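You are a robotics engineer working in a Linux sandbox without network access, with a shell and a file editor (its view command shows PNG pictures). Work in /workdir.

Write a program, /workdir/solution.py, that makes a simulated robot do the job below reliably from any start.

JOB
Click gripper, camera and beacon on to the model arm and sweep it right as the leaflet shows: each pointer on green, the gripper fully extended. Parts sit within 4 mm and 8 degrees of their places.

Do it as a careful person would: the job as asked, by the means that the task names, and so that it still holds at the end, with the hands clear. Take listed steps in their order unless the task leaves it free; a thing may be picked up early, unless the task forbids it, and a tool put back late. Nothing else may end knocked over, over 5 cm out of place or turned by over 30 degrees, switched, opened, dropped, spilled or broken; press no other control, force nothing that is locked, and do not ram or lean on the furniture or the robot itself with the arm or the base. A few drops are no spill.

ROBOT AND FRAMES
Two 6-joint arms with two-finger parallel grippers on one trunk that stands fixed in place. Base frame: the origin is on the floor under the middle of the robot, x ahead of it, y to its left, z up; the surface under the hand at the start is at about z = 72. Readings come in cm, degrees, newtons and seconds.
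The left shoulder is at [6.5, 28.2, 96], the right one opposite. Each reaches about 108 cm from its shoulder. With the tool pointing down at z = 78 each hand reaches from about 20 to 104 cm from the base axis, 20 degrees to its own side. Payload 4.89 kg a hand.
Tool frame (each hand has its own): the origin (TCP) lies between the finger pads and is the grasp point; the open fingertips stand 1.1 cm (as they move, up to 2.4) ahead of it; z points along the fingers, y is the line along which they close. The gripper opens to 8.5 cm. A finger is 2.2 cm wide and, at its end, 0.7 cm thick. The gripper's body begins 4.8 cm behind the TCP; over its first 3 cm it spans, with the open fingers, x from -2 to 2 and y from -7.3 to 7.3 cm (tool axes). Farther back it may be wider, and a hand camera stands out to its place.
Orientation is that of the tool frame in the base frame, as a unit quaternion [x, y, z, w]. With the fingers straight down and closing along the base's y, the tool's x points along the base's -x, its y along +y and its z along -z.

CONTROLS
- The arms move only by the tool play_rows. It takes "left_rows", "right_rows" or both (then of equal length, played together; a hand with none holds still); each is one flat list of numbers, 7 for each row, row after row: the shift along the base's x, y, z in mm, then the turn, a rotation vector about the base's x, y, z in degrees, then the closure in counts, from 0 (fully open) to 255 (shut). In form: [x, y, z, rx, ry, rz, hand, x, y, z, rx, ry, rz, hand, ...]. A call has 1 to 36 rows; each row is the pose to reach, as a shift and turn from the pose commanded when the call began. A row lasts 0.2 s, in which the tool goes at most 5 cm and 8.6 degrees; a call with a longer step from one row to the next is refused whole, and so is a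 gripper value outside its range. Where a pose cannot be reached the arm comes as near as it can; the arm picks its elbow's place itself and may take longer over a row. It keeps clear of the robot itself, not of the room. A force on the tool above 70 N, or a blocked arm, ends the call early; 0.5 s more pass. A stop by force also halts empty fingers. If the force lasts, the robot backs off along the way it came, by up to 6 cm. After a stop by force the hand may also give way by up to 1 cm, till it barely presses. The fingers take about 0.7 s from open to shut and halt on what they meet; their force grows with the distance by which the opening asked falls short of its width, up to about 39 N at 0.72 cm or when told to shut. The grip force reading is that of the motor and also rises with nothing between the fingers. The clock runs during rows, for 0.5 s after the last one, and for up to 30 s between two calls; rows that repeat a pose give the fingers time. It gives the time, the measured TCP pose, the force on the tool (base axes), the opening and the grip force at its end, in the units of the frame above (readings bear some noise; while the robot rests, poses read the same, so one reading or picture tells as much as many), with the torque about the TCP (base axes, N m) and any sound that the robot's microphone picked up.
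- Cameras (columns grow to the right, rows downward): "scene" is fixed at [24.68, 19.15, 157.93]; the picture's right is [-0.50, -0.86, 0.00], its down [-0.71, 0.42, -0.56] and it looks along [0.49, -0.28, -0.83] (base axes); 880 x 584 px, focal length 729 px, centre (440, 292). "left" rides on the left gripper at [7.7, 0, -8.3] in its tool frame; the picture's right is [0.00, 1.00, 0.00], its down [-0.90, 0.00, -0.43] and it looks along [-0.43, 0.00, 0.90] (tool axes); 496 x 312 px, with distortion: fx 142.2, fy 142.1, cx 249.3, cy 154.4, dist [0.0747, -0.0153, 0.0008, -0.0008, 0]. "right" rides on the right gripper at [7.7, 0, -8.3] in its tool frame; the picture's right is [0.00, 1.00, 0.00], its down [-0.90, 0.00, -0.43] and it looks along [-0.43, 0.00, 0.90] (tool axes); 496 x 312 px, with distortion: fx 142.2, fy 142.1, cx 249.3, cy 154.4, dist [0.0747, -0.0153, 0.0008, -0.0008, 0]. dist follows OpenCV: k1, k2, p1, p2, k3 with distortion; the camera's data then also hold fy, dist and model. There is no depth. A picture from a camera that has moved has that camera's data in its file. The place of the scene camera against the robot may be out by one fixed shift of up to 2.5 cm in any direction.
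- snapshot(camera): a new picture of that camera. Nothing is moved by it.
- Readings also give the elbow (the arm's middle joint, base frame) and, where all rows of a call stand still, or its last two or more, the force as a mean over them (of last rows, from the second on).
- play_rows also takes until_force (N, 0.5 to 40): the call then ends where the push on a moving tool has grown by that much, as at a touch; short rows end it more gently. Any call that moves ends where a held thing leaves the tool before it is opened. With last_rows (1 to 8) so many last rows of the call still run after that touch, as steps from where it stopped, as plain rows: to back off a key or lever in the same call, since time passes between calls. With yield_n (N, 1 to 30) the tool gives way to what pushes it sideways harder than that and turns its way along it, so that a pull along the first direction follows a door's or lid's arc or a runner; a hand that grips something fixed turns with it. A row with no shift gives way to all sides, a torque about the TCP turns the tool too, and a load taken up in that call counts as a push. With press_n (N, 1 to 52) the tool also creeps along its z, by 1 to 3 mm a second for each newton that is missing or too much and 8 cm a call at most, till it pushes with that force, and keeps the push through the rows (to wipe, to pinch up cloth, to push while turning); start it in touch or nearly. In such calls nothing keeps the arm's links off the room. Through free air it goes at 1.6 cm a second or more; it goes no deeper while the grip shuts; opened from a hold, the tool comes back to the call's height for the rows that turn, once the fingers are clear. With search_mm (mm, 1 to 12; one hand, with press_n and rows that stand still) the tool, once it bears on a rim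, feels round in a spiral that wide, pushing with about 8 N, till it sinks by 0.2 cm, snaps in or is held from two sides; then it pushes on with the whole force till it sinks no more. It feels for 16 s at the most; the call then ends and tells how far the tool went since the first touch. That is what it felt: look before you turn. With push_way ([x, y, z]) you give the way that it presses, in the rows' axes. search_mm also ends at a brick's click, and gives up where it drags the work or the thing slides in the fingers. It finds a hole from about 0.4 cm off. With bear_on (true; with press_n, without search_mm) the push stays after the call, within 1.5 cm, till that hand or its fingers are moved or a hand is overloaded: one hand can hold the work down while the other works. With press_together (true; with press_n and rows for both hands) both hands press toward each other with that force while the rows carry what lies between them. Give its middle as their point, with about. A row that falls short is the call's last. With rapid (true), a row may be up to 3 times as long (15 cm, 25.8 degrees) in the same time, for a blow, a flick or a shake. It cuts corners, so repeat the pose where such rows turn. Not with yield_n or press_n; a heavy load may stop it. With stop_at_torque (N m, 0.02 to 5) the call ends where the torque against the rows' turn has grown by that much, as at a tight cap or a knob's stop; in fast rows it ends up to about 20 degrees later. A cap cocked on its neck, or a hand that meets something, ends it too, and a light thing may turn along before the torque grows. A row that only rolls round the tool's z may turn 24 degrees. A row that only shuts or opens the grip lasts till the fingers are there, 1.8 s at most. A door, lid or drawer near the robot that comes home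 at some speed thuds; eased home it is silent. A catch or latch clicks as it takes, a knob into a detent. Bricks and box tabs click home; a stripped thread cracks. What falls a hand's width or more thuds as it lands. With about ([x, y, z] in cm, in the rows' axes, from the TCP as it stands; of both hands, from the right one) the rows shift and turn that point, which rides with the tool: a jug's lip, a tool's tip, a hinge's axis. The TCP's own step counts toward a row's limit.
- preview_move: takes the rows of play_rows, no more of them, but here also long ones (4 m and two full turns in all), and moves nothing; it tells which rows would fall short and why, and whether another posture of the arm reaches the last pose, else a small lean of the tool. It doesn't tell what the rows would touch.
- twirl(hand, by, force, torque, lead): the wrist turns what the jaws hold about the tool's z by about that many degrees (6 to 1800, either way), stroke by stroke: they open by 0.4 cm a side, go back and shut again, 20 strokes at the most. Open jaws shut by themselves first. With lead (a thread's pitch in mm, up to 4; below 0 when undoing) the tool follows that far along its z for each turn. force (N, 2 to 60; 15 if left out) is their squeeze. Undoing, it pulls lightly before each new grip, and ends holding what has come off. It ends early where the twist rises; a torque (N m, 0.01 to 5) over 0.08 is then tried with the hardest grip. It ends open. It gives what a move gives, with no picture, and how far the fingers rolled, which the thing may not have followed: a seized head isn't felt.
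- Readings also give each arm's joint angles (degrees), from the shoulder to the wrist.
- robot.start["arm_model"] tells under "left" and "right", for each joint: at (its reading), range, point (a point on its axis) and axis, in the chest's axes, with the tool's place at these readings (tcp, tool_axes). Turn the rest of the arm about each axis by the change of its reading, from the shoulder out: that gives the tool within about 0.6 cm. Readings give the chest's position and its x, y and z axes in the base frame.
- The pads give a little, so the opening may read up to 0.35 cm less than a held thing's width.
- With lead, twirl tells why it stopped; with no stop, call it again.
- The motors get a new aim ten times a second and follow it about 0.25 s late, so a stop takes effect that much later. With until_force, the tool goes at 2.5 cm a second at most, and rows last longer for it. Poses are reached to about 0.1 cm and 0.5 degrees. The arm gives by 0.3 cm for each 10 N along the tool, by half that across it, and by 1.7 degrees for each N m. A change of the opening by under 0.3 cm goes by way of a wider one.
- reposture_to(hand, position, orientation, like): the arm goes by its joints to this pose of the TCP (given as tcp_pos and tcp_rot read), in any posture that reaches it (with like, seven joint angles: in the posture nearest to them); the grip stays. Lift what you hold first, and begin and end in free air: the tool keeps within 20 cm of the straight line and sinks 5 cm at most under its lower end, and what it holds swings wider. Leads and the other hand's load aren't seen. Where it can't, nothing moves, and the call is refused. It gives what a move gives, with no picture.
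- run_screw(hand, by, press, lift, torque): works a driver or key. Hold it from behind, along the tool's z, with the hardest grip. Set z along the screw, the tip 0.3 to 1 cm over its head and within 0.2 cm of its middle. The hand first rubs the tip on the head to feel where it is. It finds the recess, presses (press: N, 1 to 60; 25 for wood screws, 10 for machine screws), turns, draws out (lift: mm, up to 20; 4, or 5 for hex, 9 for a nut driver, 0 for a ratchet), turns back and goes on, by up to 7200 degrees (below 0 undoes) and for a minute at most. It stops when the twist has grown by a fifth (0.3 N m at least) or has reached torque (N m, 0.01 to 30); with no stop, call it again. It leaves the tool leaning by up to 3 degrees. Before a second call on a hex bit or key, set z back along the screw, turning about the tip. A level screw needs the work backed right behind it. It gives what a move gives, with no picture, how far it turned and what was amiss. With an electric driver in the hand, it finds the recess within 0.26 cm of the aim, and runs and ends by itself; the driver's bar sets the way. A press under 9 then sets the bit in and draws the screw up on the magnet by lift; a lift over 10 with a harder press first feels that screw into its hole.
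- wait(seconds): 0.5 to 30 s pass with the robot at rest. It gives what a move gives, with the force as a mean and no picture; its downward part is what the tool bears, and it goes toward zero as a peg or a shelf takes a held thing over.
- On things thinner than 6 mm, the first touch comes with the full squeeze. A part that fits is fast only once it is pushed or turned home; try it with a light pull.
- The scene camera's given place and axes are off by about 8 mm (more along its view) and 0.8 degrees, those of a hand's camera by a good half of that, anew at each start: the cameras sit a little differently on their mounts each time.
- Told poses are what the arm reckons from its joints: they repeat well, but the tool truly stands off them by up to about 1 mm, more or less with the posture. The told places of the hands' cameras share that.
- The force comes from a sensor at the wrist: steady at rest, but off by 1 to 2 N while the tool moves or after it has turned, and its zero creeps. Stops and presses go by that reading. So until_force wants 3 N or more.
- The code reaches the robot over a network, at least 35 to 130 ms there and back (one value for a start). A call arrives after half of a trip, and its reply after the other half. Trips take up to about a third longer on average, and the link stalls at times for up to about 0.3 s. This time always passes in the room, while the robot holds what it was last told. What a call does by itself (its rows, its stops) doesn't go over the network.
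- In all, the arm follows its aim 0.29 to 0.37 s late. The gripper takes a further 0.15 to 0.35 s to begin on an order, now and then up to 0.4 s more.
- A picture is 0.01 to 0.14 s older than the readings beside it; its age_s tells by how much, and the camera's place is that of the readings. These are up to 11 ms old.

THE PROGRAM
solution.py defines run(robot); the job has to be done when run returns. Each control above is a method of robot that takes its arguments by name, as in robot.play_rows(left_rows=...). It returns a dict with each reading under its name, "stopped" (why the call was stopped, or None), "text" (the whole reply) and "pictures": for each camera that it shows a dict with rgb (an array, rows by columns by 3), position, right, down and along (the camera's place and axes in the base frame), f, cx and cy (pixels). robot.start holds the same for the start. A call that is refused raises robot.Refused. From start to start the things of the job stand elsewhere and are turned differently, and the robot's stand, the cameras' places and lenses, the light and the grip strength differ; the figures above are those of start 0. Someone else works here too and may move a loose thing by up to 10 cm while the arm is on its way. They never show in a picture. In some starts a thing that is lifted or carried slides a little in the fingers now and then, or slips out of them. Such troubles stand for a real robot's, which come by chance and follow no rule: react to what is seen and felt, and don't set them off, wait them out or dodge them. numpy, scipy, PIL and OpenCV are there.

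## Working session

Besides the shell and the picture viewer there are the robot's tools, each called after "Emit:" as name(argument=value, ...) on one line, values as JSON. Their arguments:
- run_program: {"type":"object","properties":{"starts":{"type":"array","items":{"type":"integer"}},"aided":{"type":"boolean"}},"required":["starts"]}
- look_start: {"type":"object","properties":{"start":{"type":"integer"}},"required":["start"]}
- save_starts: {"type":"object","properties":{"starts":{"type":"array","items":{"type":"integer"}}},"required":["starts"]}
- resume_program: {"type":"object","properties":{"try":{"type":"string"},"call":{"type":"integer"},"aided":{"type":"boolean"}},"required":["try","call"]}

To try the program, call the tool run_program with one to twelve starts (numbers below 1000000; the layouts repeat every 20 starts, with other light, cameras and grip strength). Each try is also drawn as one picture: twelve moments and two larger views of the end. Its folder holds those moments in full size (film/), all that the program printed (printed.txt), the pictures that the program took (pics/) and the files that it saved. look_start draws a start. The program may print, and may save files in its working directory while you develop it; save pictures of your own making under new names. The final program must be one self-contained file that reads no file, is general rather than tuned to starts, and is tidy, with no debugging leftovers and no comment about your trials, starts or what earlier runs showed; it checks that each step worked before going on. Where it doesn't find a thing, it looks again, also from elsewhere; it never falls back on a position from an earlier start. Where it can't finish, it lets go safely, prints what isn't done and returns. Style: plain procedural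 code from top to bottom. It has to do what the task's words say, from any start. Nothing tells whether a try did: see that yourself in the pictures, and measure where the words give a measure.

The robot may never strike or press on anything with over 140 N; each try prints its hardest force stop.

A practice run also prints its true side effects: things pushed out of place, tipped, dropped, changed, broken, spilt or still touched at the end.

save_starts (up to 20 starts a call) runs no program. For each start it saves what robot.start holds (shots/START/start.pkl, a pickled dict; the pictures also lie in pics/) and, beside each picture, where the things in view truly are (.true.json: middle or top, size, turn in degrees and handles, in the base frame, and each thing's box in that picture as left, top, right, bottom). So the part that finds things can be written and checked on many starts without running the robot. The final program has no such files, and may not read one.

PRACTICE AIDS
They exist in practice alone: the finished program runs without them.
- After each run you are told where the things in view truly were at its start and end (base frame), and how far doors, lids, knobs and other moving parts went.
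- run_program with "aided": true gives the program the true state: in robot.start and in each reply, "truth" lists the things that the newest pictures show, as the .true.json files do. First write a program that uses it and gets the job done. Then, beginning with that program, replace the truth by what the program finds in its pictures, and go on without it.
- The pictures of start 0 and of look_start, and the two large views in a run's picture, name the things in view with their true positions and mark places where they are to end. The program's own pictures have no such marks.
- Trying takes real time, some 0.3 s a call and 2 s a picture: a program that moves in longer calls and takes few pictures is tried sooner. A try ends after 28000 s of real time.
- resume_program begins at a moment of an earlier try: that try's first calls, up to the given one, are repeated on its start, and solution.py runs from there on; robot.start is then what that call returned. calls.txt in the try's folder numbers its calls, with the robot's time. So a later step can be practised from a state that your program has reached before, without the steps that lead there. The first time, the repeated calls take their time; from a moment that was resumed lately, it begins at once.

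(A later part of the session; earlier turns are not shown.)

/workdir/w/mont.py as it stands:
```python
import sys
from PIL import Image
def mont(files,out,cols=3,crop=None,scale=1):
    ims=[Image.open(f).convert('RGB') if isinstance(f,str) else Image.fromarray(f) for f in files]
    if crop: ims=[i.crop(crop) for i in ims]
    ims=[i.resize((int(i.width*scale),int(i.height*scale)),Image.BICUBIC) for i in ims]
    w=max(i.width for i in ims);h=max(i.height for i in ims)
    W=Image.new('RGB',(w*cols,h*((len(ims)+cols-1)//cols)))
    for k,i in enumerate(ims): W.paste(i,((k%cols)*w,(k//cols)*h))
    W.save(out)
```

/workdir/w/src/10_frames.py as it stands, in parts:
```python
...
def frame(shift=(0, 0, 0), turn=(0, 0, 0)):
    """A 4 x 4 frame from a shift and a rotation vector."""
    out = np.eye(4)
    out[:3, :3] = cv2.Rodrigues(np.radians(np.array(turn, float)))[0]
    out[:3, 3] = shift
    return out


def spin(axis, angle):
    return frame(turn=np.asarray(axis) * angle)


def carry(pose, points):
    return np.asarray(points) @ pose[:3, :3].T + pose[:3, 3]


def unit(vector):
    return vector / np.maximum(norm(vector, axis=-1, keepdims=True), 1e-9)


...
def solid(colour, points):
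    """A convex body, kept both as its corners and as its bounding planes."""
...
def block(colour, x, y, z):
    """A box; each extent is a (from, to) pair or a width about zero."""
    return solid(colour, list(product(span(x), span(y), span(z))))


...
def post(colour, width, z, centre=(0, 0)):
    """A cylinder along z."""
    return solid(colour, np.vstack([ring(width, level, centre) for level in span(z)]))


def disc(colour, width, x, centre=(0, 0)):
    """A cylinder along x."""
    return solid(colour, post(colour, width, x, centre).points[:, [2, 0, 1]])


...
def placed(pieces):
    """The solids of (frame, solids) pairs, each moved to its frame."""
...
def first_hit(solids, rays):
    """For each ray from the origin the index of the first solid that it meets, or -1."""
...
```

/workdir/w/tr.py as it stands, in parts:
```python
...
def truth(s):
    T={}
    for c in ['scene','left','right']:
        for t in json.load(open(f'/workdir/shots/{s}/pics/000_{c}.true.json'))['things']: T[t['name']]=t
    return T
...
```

View /workdir/w/a.png

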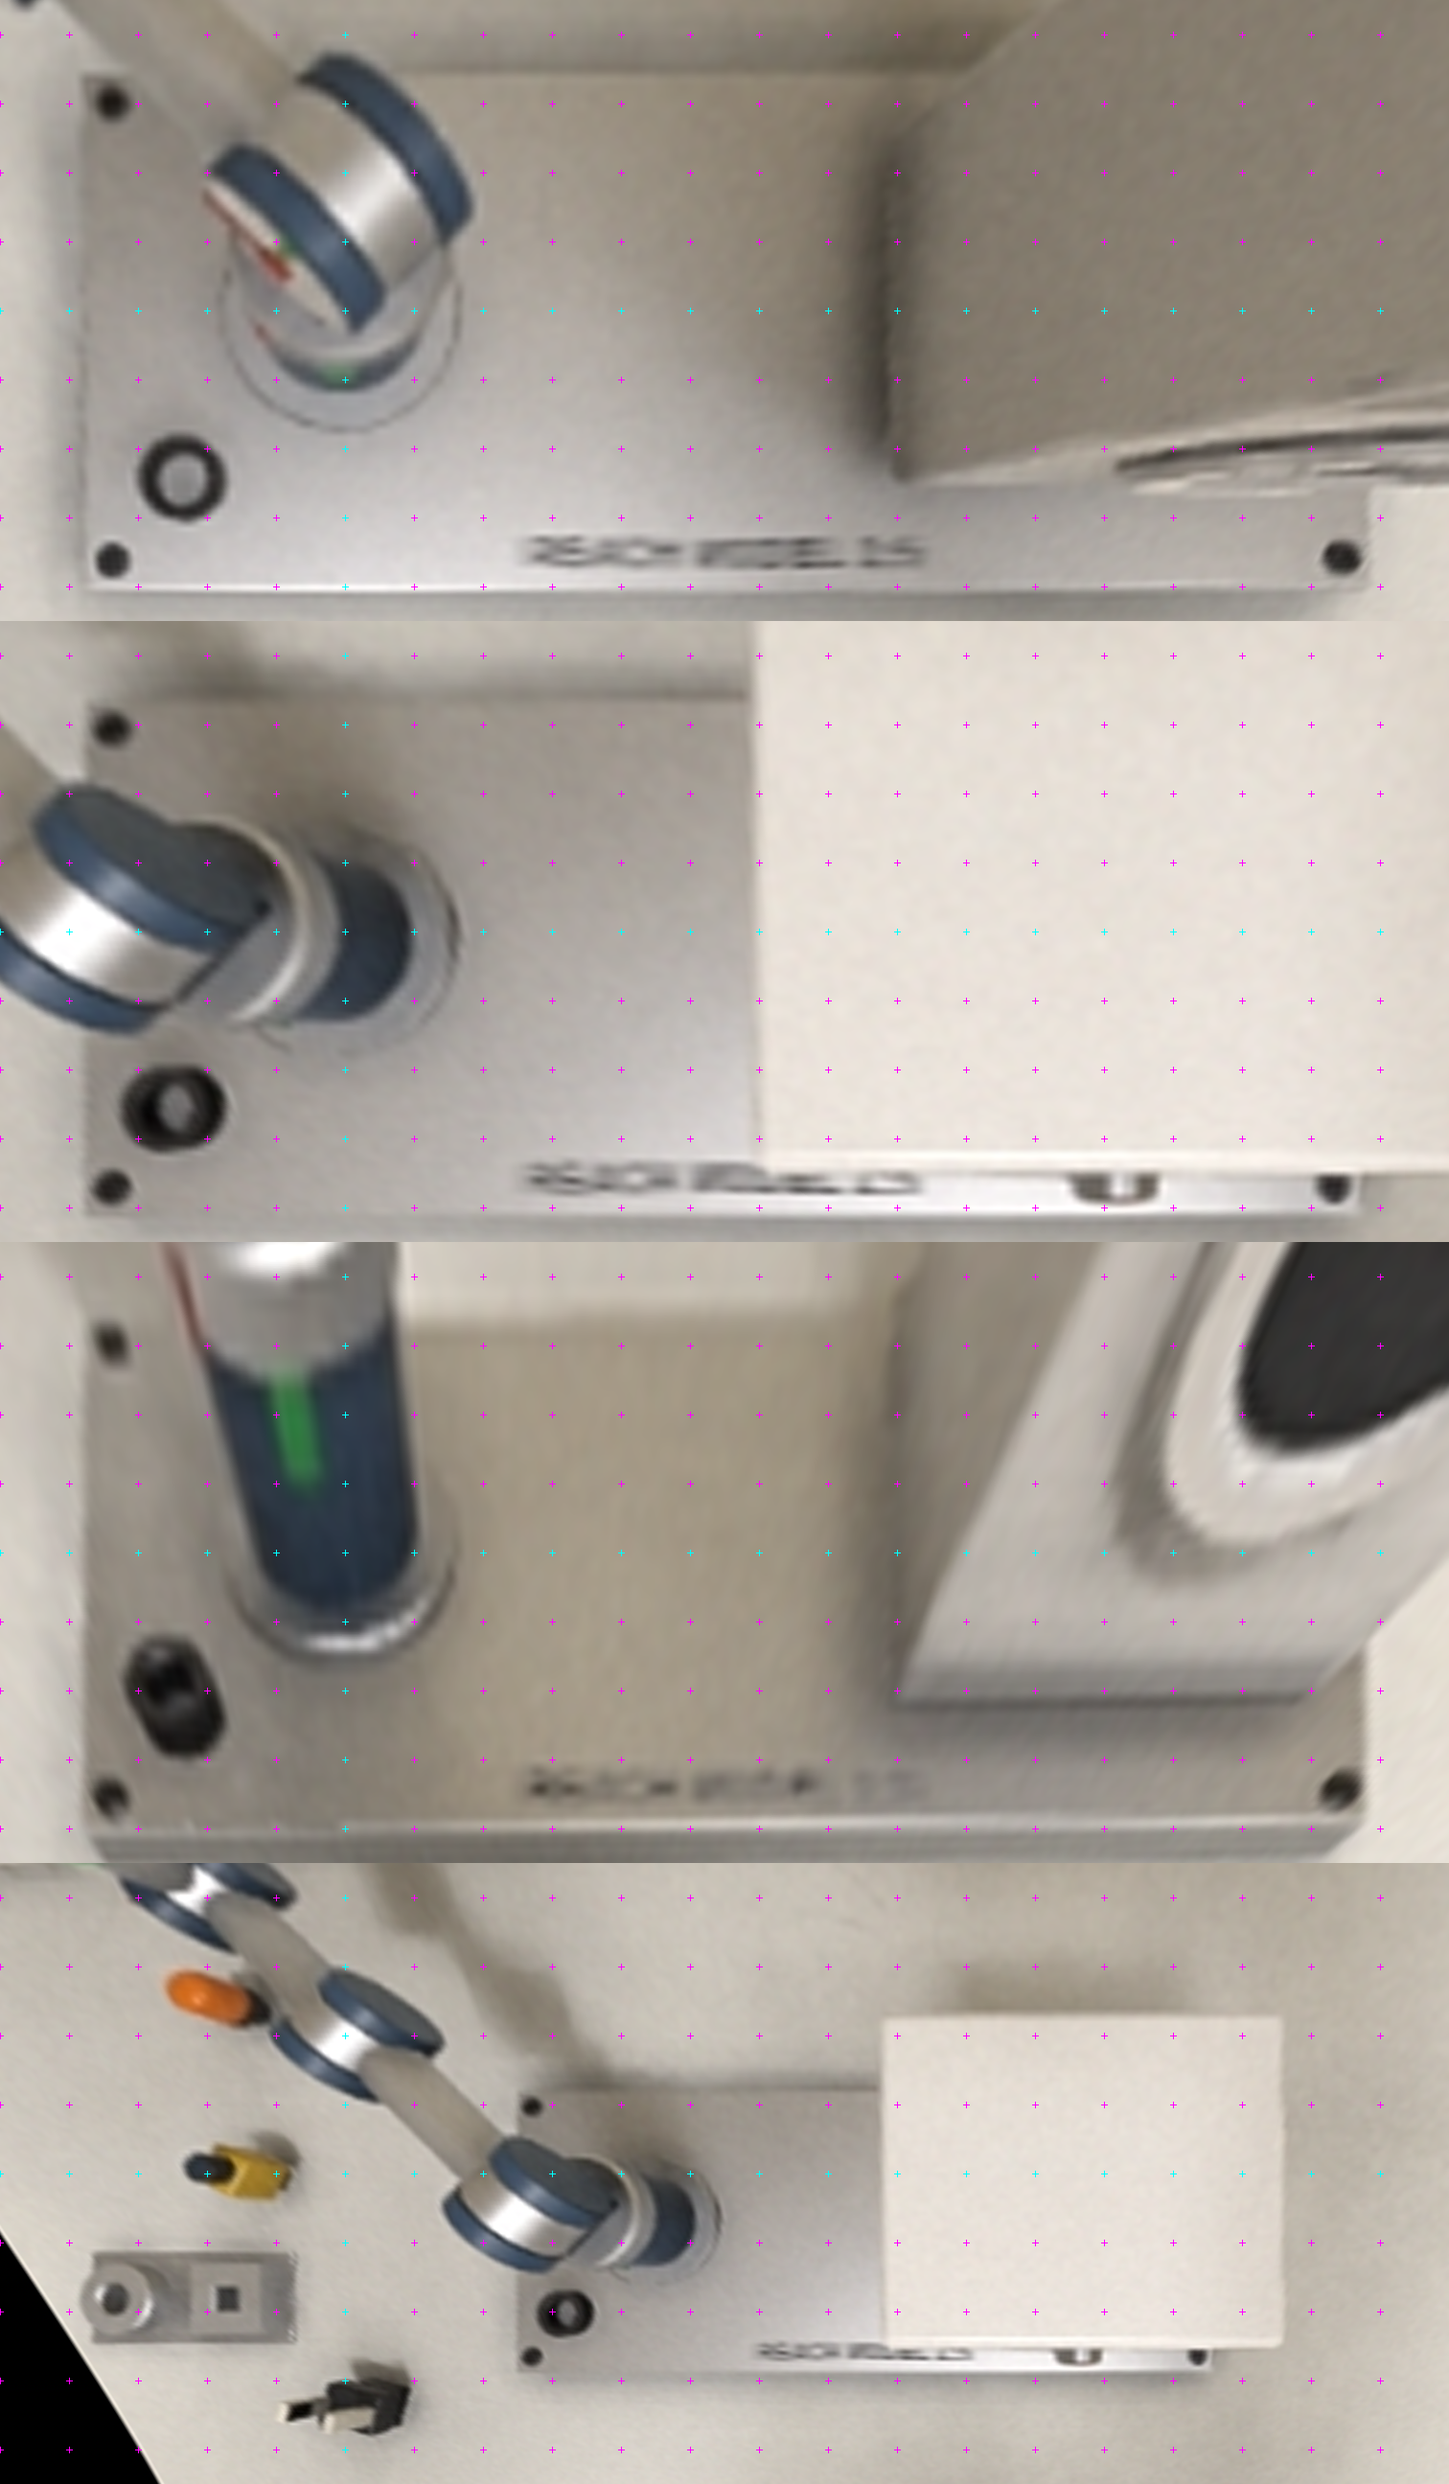

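```bash
cd /workdir/w; python3 - <<'E'
import pickle,numpy as np,cv2
from mont import mont
a=pickle.load(open(f'../runs/003_start9/shots.pkl','rb'));b=pickle.load(open(f'../runs/010_start9/shots.pkl','rb'))
def cr(s,x,y,w=165,h=165,k=4): 
    im=s['pic']['rgb'][y:y+h,x:x+w]; im=(255*(im/255.)**.7).astype(np.uint8); return cv2.resize(im,None,fx=k,fy=k,interpolation=cv2.INTER_CUBIC)[::-1,::-1]
mont([cr(a[1],170,0),cr(a[4],160,10),cr(b[9],200,105),cr(b[15],180,0),cr(a[0],170,0),cr(a[3],150,0)],'a.png',cols=3)
E
```

```text
(no output)
```

View /workdir/w/a.png

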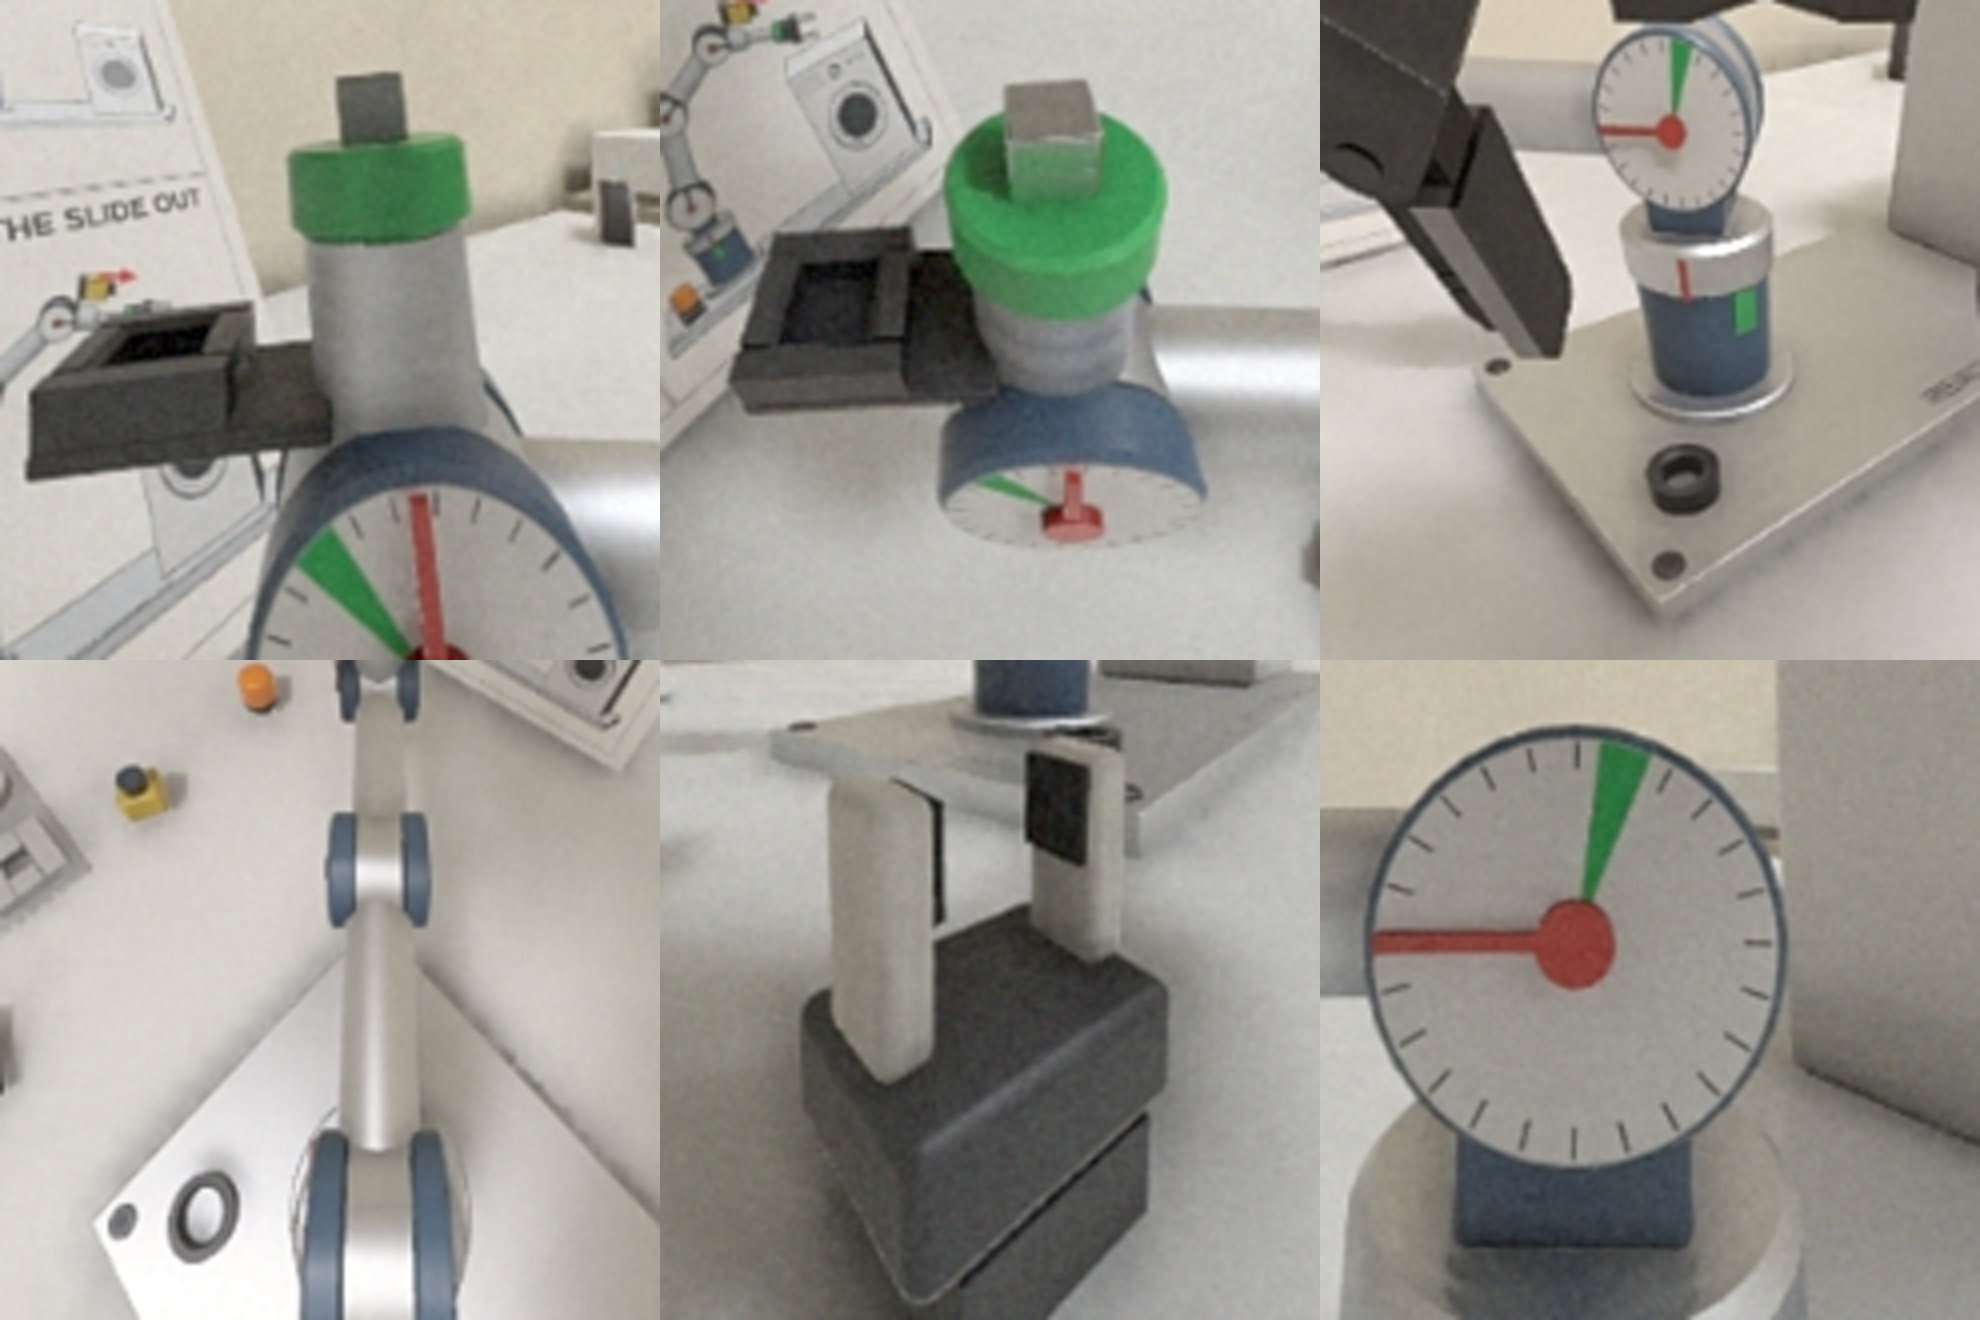

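```bash
cd /workdir/w/src; cat > 30_pictures.py <<'E'
# ---------------------------------------------------------------- pictures

# Colours as they look beside the table's white.
COLOURS = {"table": (1.0, 1.0, 1.0), "white": (0.9, 0.9, 0.88), "grey": (0.78, 0.77, 0.75),
           "black": (0.17, 0.17, 0.17), "blue": (0.26, 0.34, 0.45), "green": (0.16, 0.62, 0.24),
           "red": (0.72, 0.17, 0.17), "yellow": (0.75, 0.58, 0.14), "orange": (0.95, 0.44, 0.13)}
# From RGB to a damped brightness and two colour differences.
OPPONENT = np.array([[0.2, 0.3, 0.1], [0.7, -0.7, 0.0], [0.35, 0.35, -0.7]])


def camera_frame(picture):
    out = np.eye(4)
    out[:3, :3] = Rotation.from_matrix(np.array([picture[k] for k in ("right", "down", "along")]).T).as_matrix()
    out[:3, 3] = picture["position"]
    return out


def balanced(rgb):
    """The picture divided by the colour of the white table."""
    image = rgb.astype(np.float32)
    pixels = image[:image.shape[0] * 2 // 3:4, ::4].reshape(-1, 3)
    light = pixels.mean(1)
    pale = pixels[light > np.percentile(light, 50)]
    tint = np.ptp(pale, axis=1) / pale.mean(1)
    return image / np.median(pale[tint <= np.percentile(tint, 50)], axis=0)


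def pixels_of(view, points):
    """Where points given in the camera's frame lie in its picture."""
    k1, k2, p1, p2, k3 = view.lens["dist"]
    depth = np.maximum(points[..., 2], 1e-3)
    x, y = points[..., 0] / depth, points[..., 1] / depth
    r = x * x + y * y
    grow = np.where(r < 4, 1 + r * (k1 + r * (k2 + r * k3)), 2)
    u = x * grow + 2 * p1 * x * y + p2 * (r + 2 * x * x)
    v = y * grow + 2 * p2 * x * y + p1 * (r + 2 * y * y)
    return np.stack([view.lens["cx"] + view.lens["f"] * u, view.lens["cy"] + view.lens["fy"] * v], -1)


def read(image, pixels):
    """The image's values at a 2-D array of pixels; NaN outside it."""
    place = np.clip(pixels - 0.5, -9, 9999).astype(np.float32)
    return cv2.remap(image, place, None, cv2.INTER_LINEAR, borderValue=(np.nan,) * 4)


def outline(body, step):
    """Even samples of a solid's outline: the corners they lie between, and how far along."""
    flat = body.points[:, :2] / body.points[:, 2:]
    first = cv2.convexHull(flat.astype(np.float32), returnPoints=False)[:, 0]
    second = np.roll(first, -1)
    ends = np.r_[0, np.cumsum(norm(flat[second] - flat[first], axis=1))]
    count = int(np.clip(ends[-1] / step, 6, 90))
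    along = np.interp((np.arange(count) + 0.5) * ends[-1] / count, ends, np.arange(len(ends)))
    side = along.astype(int)
    return first[side], second[side], along - side


def find_edges(view, solids, wanted, reach):
    """Looks across the visible outlines of the first so many solids for the edges in the picture."""
    pixel = 1 / view.lens["f"]
    found = [(k, *outline(s, 2 * pixel)) for k, s in enumerate(solids[:wanted]) if s.points[:, 2].min() > 2]
    if not found:
        return None
    owner = np.concatenate([np.full(len(a), k) for k, a, _, _ in found])
    first = np.vstack([solids[k].points[a] for k, a, _, _ in found])
    second = np.vstack([solids[k].points[b] for k, _, b, _ in found])
    share = np.concatenate([t for _, _, _, t in found])[:, None]
    points = (first / first[:, 2:] * (1 - share) + second / second[:, 2:] * share)
    points /= (1 - share) / first[:, 2:] + share / second[:, 2:]
    rays = points / points[:, 2:]
    outward = unit(np.cross(second / second[:, 2:] - first / first[:, 2:], Z))
    hits = first_hit(solids, np.vstack([rays + outward * pixel * d for d in (-1.5, -0.4, 0.4, 1.5)])).reshape(4, -1)
    shade = np.array([COLOURS.get(s.colour, (np.nan,) * 3) for s in solids] + [COLOURS["table"]]) @ OPPONENT.T
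    step = shade[hits[2]] - shade[hits[1]]
    keep = (hits[1] == owner) & (norm(step, axis=1) > 0.24)
    keep &= (norm(shade[hits[0]] - shade[hits[1]], axis=1) < 0.15) & (norm(shade[hits[3]] - shade[hits[2]], axis=1) < 0.15)
    edge = np.array([s.centre for s in solids])[hits[2]]
    keep &= (hits[2] < 0) | (hits[2] >= wanted) | (hits[2] > owner) | (hits[1] != hits[2])
    if not keep.any():
        return None
    points, rays, outward, step, owner = points[keep], rays[keep], outward[keep], step[keep], owner[keep]
    pixels = pixels_of(view, rays)
    tangent = unit(pixels_of(view, rays + np.cross(Z, outward) * pixel) - pixels)
    normal = tangent[:, ::-1] * [1, -1]
    offsets = np.arange(-reach - 1.5, reach + 1.6, 0.5)
    across = pixels[:, None] + normal[:, None] * offsets[:, None]
    profile = sum(read(view.tones, across + tangent[:, None] * d) for d in (-0.7, 0.7)) / 2
    profile = np.einsum("ijk,ik->ij", profile, step / (step ** 2).sum(1)[:, None])
    rise = (profile[:, 4:] + profile[:, 3:-1] - profile[:, 1:-3] - profile[:, :-4]) / 2
    seen = np.isfinite(rise).all(1)
    rise, offsets = np.nan_to_num(rise), offsets[2:-2]
    best = np.argmax(rise[:, 1:-1] * np.exp(-0.5 * (offsets[1:-1] / (1.2 * reach)) ** 2), 1) + 1
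    before, peak, after = (rise[np.arange(len(best)), best + d] for d in (-1, 0, 1))
    offset = offsets[best] + np.clip(0.25 * (after - before) / np.maximum(2 * peak - before - after, 1e-4), -0.5, 0.5)
    weight = np.clip((peak - 0.08) / 0.2, 0, 1) * (np.maximum(before, after) < peak * 1.05)
    return SimpleNamespace(points=points[seen], owner=owner[seen], normal=normal[seen], weight=weight[seen],
                           offset=offset[seen], pixels=(pixels + normal * offset[:, None])[seen])
E
cd /workdir/w; cat > load.py <<'E'
import glob,pickle,sys
def load(upto='99'):
    g={}
    for f in sorted(glob.glob('/workdir/w/src/*.py')):
        if f.split('/')[-1][:2]<=upto: exec(compile(open(f).read(),f,'exec'),g)
    return g
E
cat > calib.py <<'E'
from load import *
globals().update({k:v for k,v in load('30').items() if k[:2]!='__'})
from mont import mont
D0=dict(col=4.4,colz0=1.6,colz1=6.0,cap=4.8,capz=7.8,fl=6.8,
 w0=3.8,i0=1.1,o0=2.2,f0=3.7,w1=3.6,i1=1.0,o1=2.0,f1=3.5,w2=3.3,i2=.95,o2=1.9,f2=3.2,hub=.7,hubh=.25,
 t0=2.3,t1=2.0,bar=2.1,cw=2.4,cz0=3.8,cz1=4.8,sx=1.8,sy0=2.05,sy1=3.95,sz0=1.7,sz1=2.6,bz1=1.9,
 kx=-4.8,ky=4.7,kw=2.5,kz=2.0,scw=1.0,s1x=-7.2,s1y=6.7,s2x=6.0,s3y=-28.8,scz=1.1,pz=1.0,dy=-22.,dz=8.,dw=5.6,dx=-5.2,
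 mx=4.6,my0=-28.,my1=-16.,mz=17.8)
def dial(k,D):
    w,i,o,f=(D[c+str(k)] for c in 'wiof')
    return [disc('grey',w-.05,2*i),disc('blue',w,(i,o)),disc('blue',w,(-o,-i)),disc('white',f,(-o-.03,-o)),disc('red',D['hub'],(-o-D['hubh'],-o))]
def model(D):
    g=SimpleNamespace(**D)
    base=[block('grey',(-8,7),(-29.5,7.5),(0,g.pz)),block('white',2*g.mx,(g.my0,g.my1),(1,g.mz)),disc('black',g.dw,(g.dx,-4),(g.dy,g.dz)),
      post('grey',g.fl,(1,g.colz0)),post('blue',g.col,(g.colz0,g.colz1)),post('black',g.kw,(g.pz,g.kz),(g.kx,g.ky)),
      *[post('black',g.scw,(g.pz,g.scz),c) for c in product((g.s1x,g.s2x),(g.s1y,g.s3y))]]
    tur=[post('grey',g.cap,(g.colz1,g.capz)),block('blue',(g.i0,g.o0-.1),2.2,(g.capz,10.5)),block('blue',(-g.o0+.1,-g.i0),2.2,(g.capz,10.5))]
    up=dial(0,D)+[rod('grey',g.t0,(0,9.5))]
    fo=dial(1,D)+[rod('grey',g.t1,(0,8.5))]
    wr=dial(2,D)+[post('grey',g.bar,(0,g.cz0)),block('black',g.sx,(g.sy0,g.sy1),(g.sz0,g.sz1)),block('black',g.sx,(.8,g.sy0),(g.sz0,g.bz1))]
    sl=[post('green',g.cw,(g.cz0,g.cz1)),block('grey',.9,.9,(g.cz1,5.6))]
    return [base,tur,up,fo,wr,sl]
def frames(T,j=(-45,0,0,90,0)):
    b=frame(T); t=b@spin(Z,j[0]); u=t@frame((0,0,10.5),X*j[1]); f=u@frame((0,9.5,0),X*j[2]); w=f@frame((0,8.5,0),X*(j[3]-90))
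    return [b,t,u,f,w,w@frame(Z*j[4])]
def mkview(s):
    p=s['pic']; h=s['cam']; im=balanced(p['rgb'])
    st=s['state']; tool=np.eye(4); tool[:3,:3]=Rotation.from_quat(st[h+'_tcp_rot']).as_matrix(); tool[:3,3]=st[h+'_tcp_pos']
    return SimpleNamespace(hand=h,lens=p,image=im,tones=(im@OPPONENT.T).astype(np.float32),camera=camera_frame(p),tool=tool,opening=st[h+'_opening'],truth=s.get('truth'))
def hand_occ(w):
    out=[block('mask',5,9,(-12,-4.6))]
    tip=1.1+.93*(np.sqrt(5.715**2-(w/2-.5)**2)-4.31)
    for s in(1,-1):
        out.append(block('mask',2.8,tuple(sorted((s*(w/2-.3),s*(w/2+1.8)))),(tip-4,tip+.3)))
        out.append(solid('mask',[(x,s*y,z) for x in(-2.3,2.3) for y,z in[(w/2-.2,tip-3.5),(w/2+3.4,tip-3.5),(7.5,-8),(.8,-8)]]))
    return out
def overlay(v,e,solids,n,k=4,box=None):
    im=np.clip(v.image*200,0,255).astype(np.uint8); im=cv2.resize(im,None,fx=k,fy=k,interpolation=cv2.INTER_CUBIC)
    for s in solids[:n]:
        if s.points[:,2].min()>2:
            a,b,t=outline(s,.004); P=s.points[a]*(1-t[:,None])+s.points[b]*t[:,None]
            for q in pixels_of(v,P): cv2.circle(im,tuple(int(c*k) for c in np.clip(q,-99,999)),0,(255,255,0),-1)
    if e is not None:
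        for q,w in zip(e.pixels,e.weight): cv2.circle(im,tuple(int(c*k) for c in q),1,(255,0,255) if w>.3 else (0,200,255),-1)
        if box:
            c=np.clip(np.median(e.pixels,0).astype(int),(box//2,box//2),(496-box//2,312-box//2)); im=im[(c[1]-box//2)*k:(c[1]+box//2)*k,(c[0]-box//2)*k:(c[0]+box//2)*k]
    return im
def calibrate(V,build,D0,pose,P0,sig,reaches):
    """V views; build(D)->list of solids lists; pose(P,v)->frames; params dicts"""
    names=list(D0)+list(P0); x0=np.array(list(D0.values())+list(P0.values()),float); x=x0.copy(); nd=len(D0)
    S=np.array([sig(n) for n in names])
    def split(x): return dict(zip(D0,x[:nd])),dict(zip(P0,x[nd:]))
    def cam(P,v): return inv(v.camera@frame([P[v.key+c] for c in'xyz'],[P[v.key+c] for c in'abc']))
    for reach in reaches:
        D,P=split(x); M=build(D); flat=[s for l in M for s in l]; link=np.array([i for i,l in enumerate(M) for s in l]); E=[]
        for v in V:
            C=cam(P,v); F=[C@f for f in pose(P,v)]
            so=placed(list(zip(F,M))+[(C@v.tool,hand_occ(v.opening))]+[(C@f,s) for f,s in getattr(v,'others',[])]); e=find_edges(v,so,len(flat),reach); v.last=(e,so,len(flat))
            if e is None: E.append(None); continue
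            loc=np.array([carry(inv(F[link[o]]),p) for o,p in zip(e.owner,e.points)])
            lo=np.array([s.points.min(0) for s in flat]); hi=np.array([s.points.max(0) for s in flat])
            e.rel=(loc-lo[e.owner])/(hi-lo)[e.owner]; E.append(e)
        def res(x,M=None):
            D,P=split(x); M=M or build(D); flat=[s for l in M for s in l]
            lo=np.array([s.points.min(0) for s in flat]); hi=np.array([s.points.max(0) for s in flat]); out=[]
            for v,e in zip(V,E):
                if e is None: continue
                F=np.array([cam(P,v)@f for f in pose(P,v)])[link[e.owner]]
                p=np.einsum('nij,nj->ni',F[:,:3,:3],lo[e.owner]+e.rel*(hi-lo)[e.owner])+F[:,:3,3]
                out.append(((pixels_of(v,p)-e.pixels)*e.normal).sum(1))
            return np.concatenate(out)
        W=np.concatenate([e.weight for e in E if e is not None]); r0=res(x)
        J=np.array([(res(x+.01*np.eye(len(x))[i],M if i>=nd else None)-r0)/.01 for i in range(len(x))]).T; dx=np.zeros(len(x))
        for it in range(6):
            r=r0+J@dx; w=W/(1+(r/(reach*.35))**2)/.5**2/4
            H=J.T@(J*w[:,None])+np.diag(S**-2); dx=np.linalg.solve(H,-J.T@(w*r0)-(x-x0)/S**2)
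        x=x+dx; print(reach,len(r),np.median(np.abs(r[W>.3])).round(3),(W>.3).mean().round(2))
    return split(x),dict(zip(names,np.sqrt(np.diag(inv(H)))))
def shots(r,idx=None,cam=None):
    out=[]
    for i,s in enumerate(pickle.load(open(f'/workdir/runs/{r}/shots.pkl','rb'))):
        if s['cam']!='scene' and (idx is None or i in idx) and cam in(None,s['cam']):
            v=mkview(s); v.key=r.split('start')[1]+s['cam'][0]; out.append(v)
    return out
if __name__=='__main__':
    V=shots('010_start9')+shots('003_start9',[0,1,2,3,4,7,10,12,17])
    for v in V: v.T=(72.5,-13.7,72)
    P0={k+c:0. for k in{v.key for v in V} for c in'xyzabc'}; P0.update({k+c:0. for k in{v.key for v in V} for c in'XYZ'})
    def pose(P,v): return frames(np.array(v.T)+[P[v.key+c] for c in'XYZ'])
    sig=lambda n: (.07 if n[-1] in'XYZ' else .4 if n[-1] in'xyz' else .6) if n in P0 else .3
    (D,P),S=calibrate(V,model,D0,pose,P0,sig,[5,4,3,2,2,1.5])
    print(' '.join(f'{k}={v:.2f}({S[k]:.2f})' for k,v in {**D,**P}.items()))
    pickle.dump((D,P),open('D.pkl','wb'))
    mont([overlay(V[i],*V[i].last,box=150) for i in(5,9,15,19,21,22)],'a.png',cols=3)
E
time python3 calib.py
```

```text
5 6040 0.247 0.85
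4 6228 0.208 0.93
3 6256 0.194 0.93
2 6272 0.183 0.91
2 6268 0.181 0.9
1.5 6274 0.174 0.89
col=4.69(0.02) colz0=1.79(0.02) colz1=5.98(0.03) cap=4.95(0.06) capz=7.39(0.04) fl=6.80(0.30) w0=4.27(0.01) i0=0.77(0.01) o0=1.69(0.01) f0=4.06(0.01) w1=3.88(0.01) i1=0.77(0.01) o1=1.69(0.00) f1=3.67(0.01) w2=3.52(0.01) i2=0.80(0.01) o2=1.68(0.01) f2=3.30(0.01) hub=0.77(0.01) hubh=0.24(0.01) t0=2.30(0.03) t1=2.12(0.03) bar=2.26(0.04) cw=2.23(0.04) cz0=3.75(0.01) cz1=4.76(0.01) sx=2.13(0.02) sy0=2.17(0.02) sy1=4.22(0.01) sz0=1.55(0.02) sz1=2.29(0.01) bz1=1.80(0.02) kx=-4.80(0.01) ky=4.49(0.01) kw=2.33(0.02) kz=2.20(0.02) scw=0.91(0.02) s1x=-7.11(0.02) s1y=6.59(0.02) s2x=6.12(0.02) s3y=-28.63(0.04) scz=1.37(0.02) pz=1.19(0.02) dy=-21.57(0.03) dz=9.41(0.03) dw=5.74(0.04) dx=-5.20(0.02) mx=4.99(0.07) my0=-28.00(0.30) my1=-15.87(0.17) mz=17.84(0.12) 9rx=-0.26(0.02) 9ry=-0.05(0.03) 9rz=-0.06(0.03) 9ra=-0.39(0.05) 9rb=0.20(0.03) 9rc=0.26(0.02) 9lx=-0.16(0.01) 9ly=-0.03(0.01) 9lz=0.04(0.01) 9la=-0.22(0.03) 9lb=0.11(0.02) 9lc=-0.27(0.02) 9rX=-0.03(0.01) 9rY=0.01(0.01) 9rZ=0.04(0.03) 9lX=-0.05(0.01) 9lY=-0.06(0.01) 9lZ=0.02(0.01)
real	0m19.379s
user	0m19.360s
sys	0m0.448s
```

View /workdir/w/a.png

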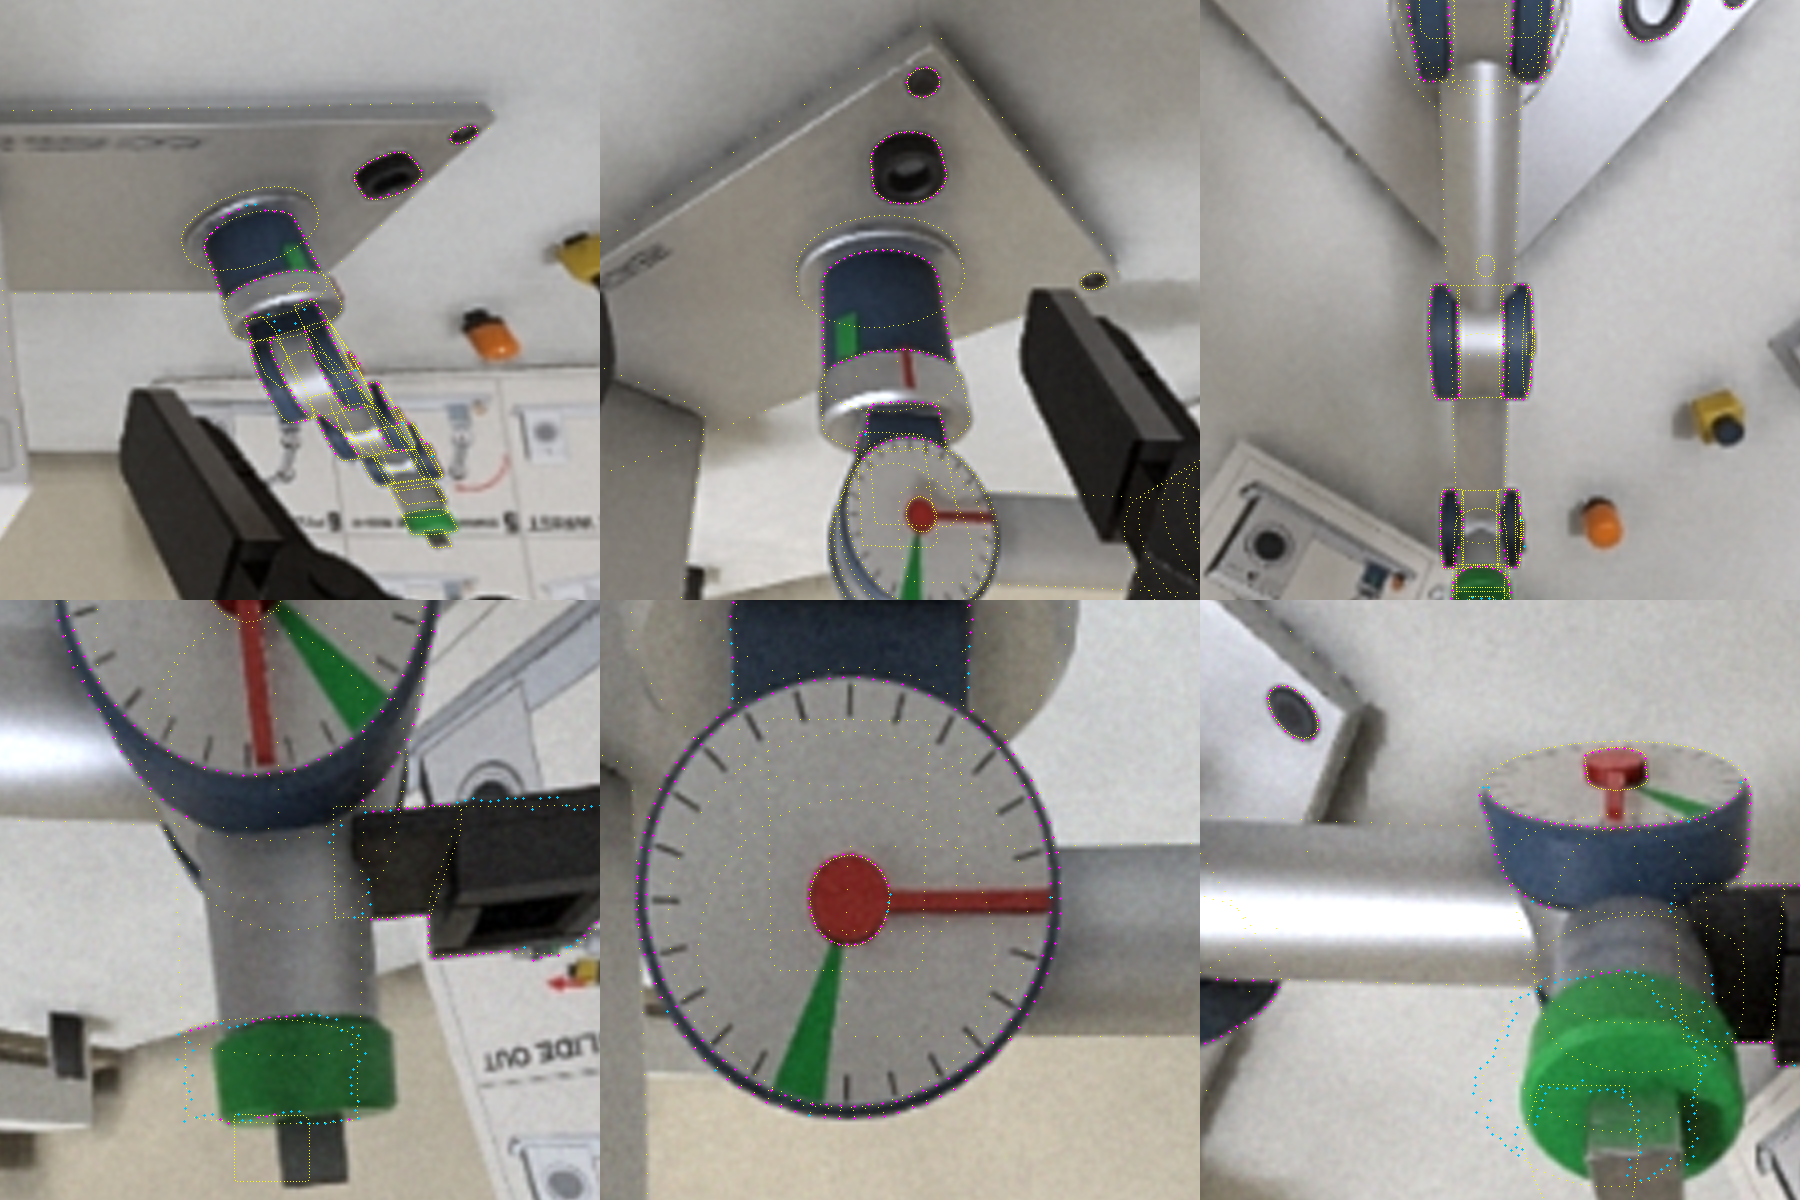

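```bash
cd /workdir/w; python3 - <<'E'
s=open('calib.py').read()
s=s.replace("""    out=[]
    for i,s in enumerate(pickle.load(open(f'/workdir/runs/{r}/shots.pkl','rb'))):
""","""    out=[]; from tr import truth; TT=truth(int(r.split('start')[1])%20)
    for i,s in enumerate(pickle.load(open(f'/workdir/runs/{r}/shots.pkl','rb'))):
        TT=dict(TT); TT.update({t['name']:t for t in s.get('truth') or []})
""").replace("out.append(v)\n    return out","v.TT=TT; v.T=TT['turret']['pivot'][:2]+[72]; v.j=[TT['turret']['now'],TT['upper arm']['now']+90,TT['forearm']['now'],TT['wrist']['now'],TT['slide']['now']]; out.append(v)\n    return out")
s=s.replace("    for v in V: v.T=(72.5,-13.7,72)\n","    for v in V: print(v.j,end='')\n").replace("for c in'XYZ'])\n    sig","for c in'XYZ'],v.j)\n    sig")
s=s.replace("+shots('003_start9',[0,1,2,3,4,7,10,12,17])","+shots('003_start9',[0,1,2,3,4,7,10,12,17])+shots('002_start8')")
s=s.replace("if __name__=='__main__':\n","if __name__=='__main__':\n    D0.update(pickle.load(open('D.pkl','rb'))[0]); D0.update(cw=2.4,sy0=2.,sy1=4.,sx=2.,sz1=2.5,sz0=1.7,bz1=2.,cz0=3.8,cz1=4.8)\n")
open('calib.py','w').write(s)
E
time python3 calib.py
```

```text
Traceback (most recent call last):
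  File "/workdir/w/calib.py", line 88, in <module>
    V=shots('010_start9')+shots('003_start9',[0,1,2,3,4,7,10,12,17])+shots('002_start8')
                                                                     ~~~~~^^^^^^^^^^^^^^
  File "/workdir/w/calib.py", line 82, in shots
    TT=dict(TT); TT.update({t['name']:t for t in s.get('truth') or []})
                                                 ^^^^^
AttributeError: 'tuple' object has no attribute 'get'

real	0m0.855s
user	0m0.791s
sys	0m0.248s
```

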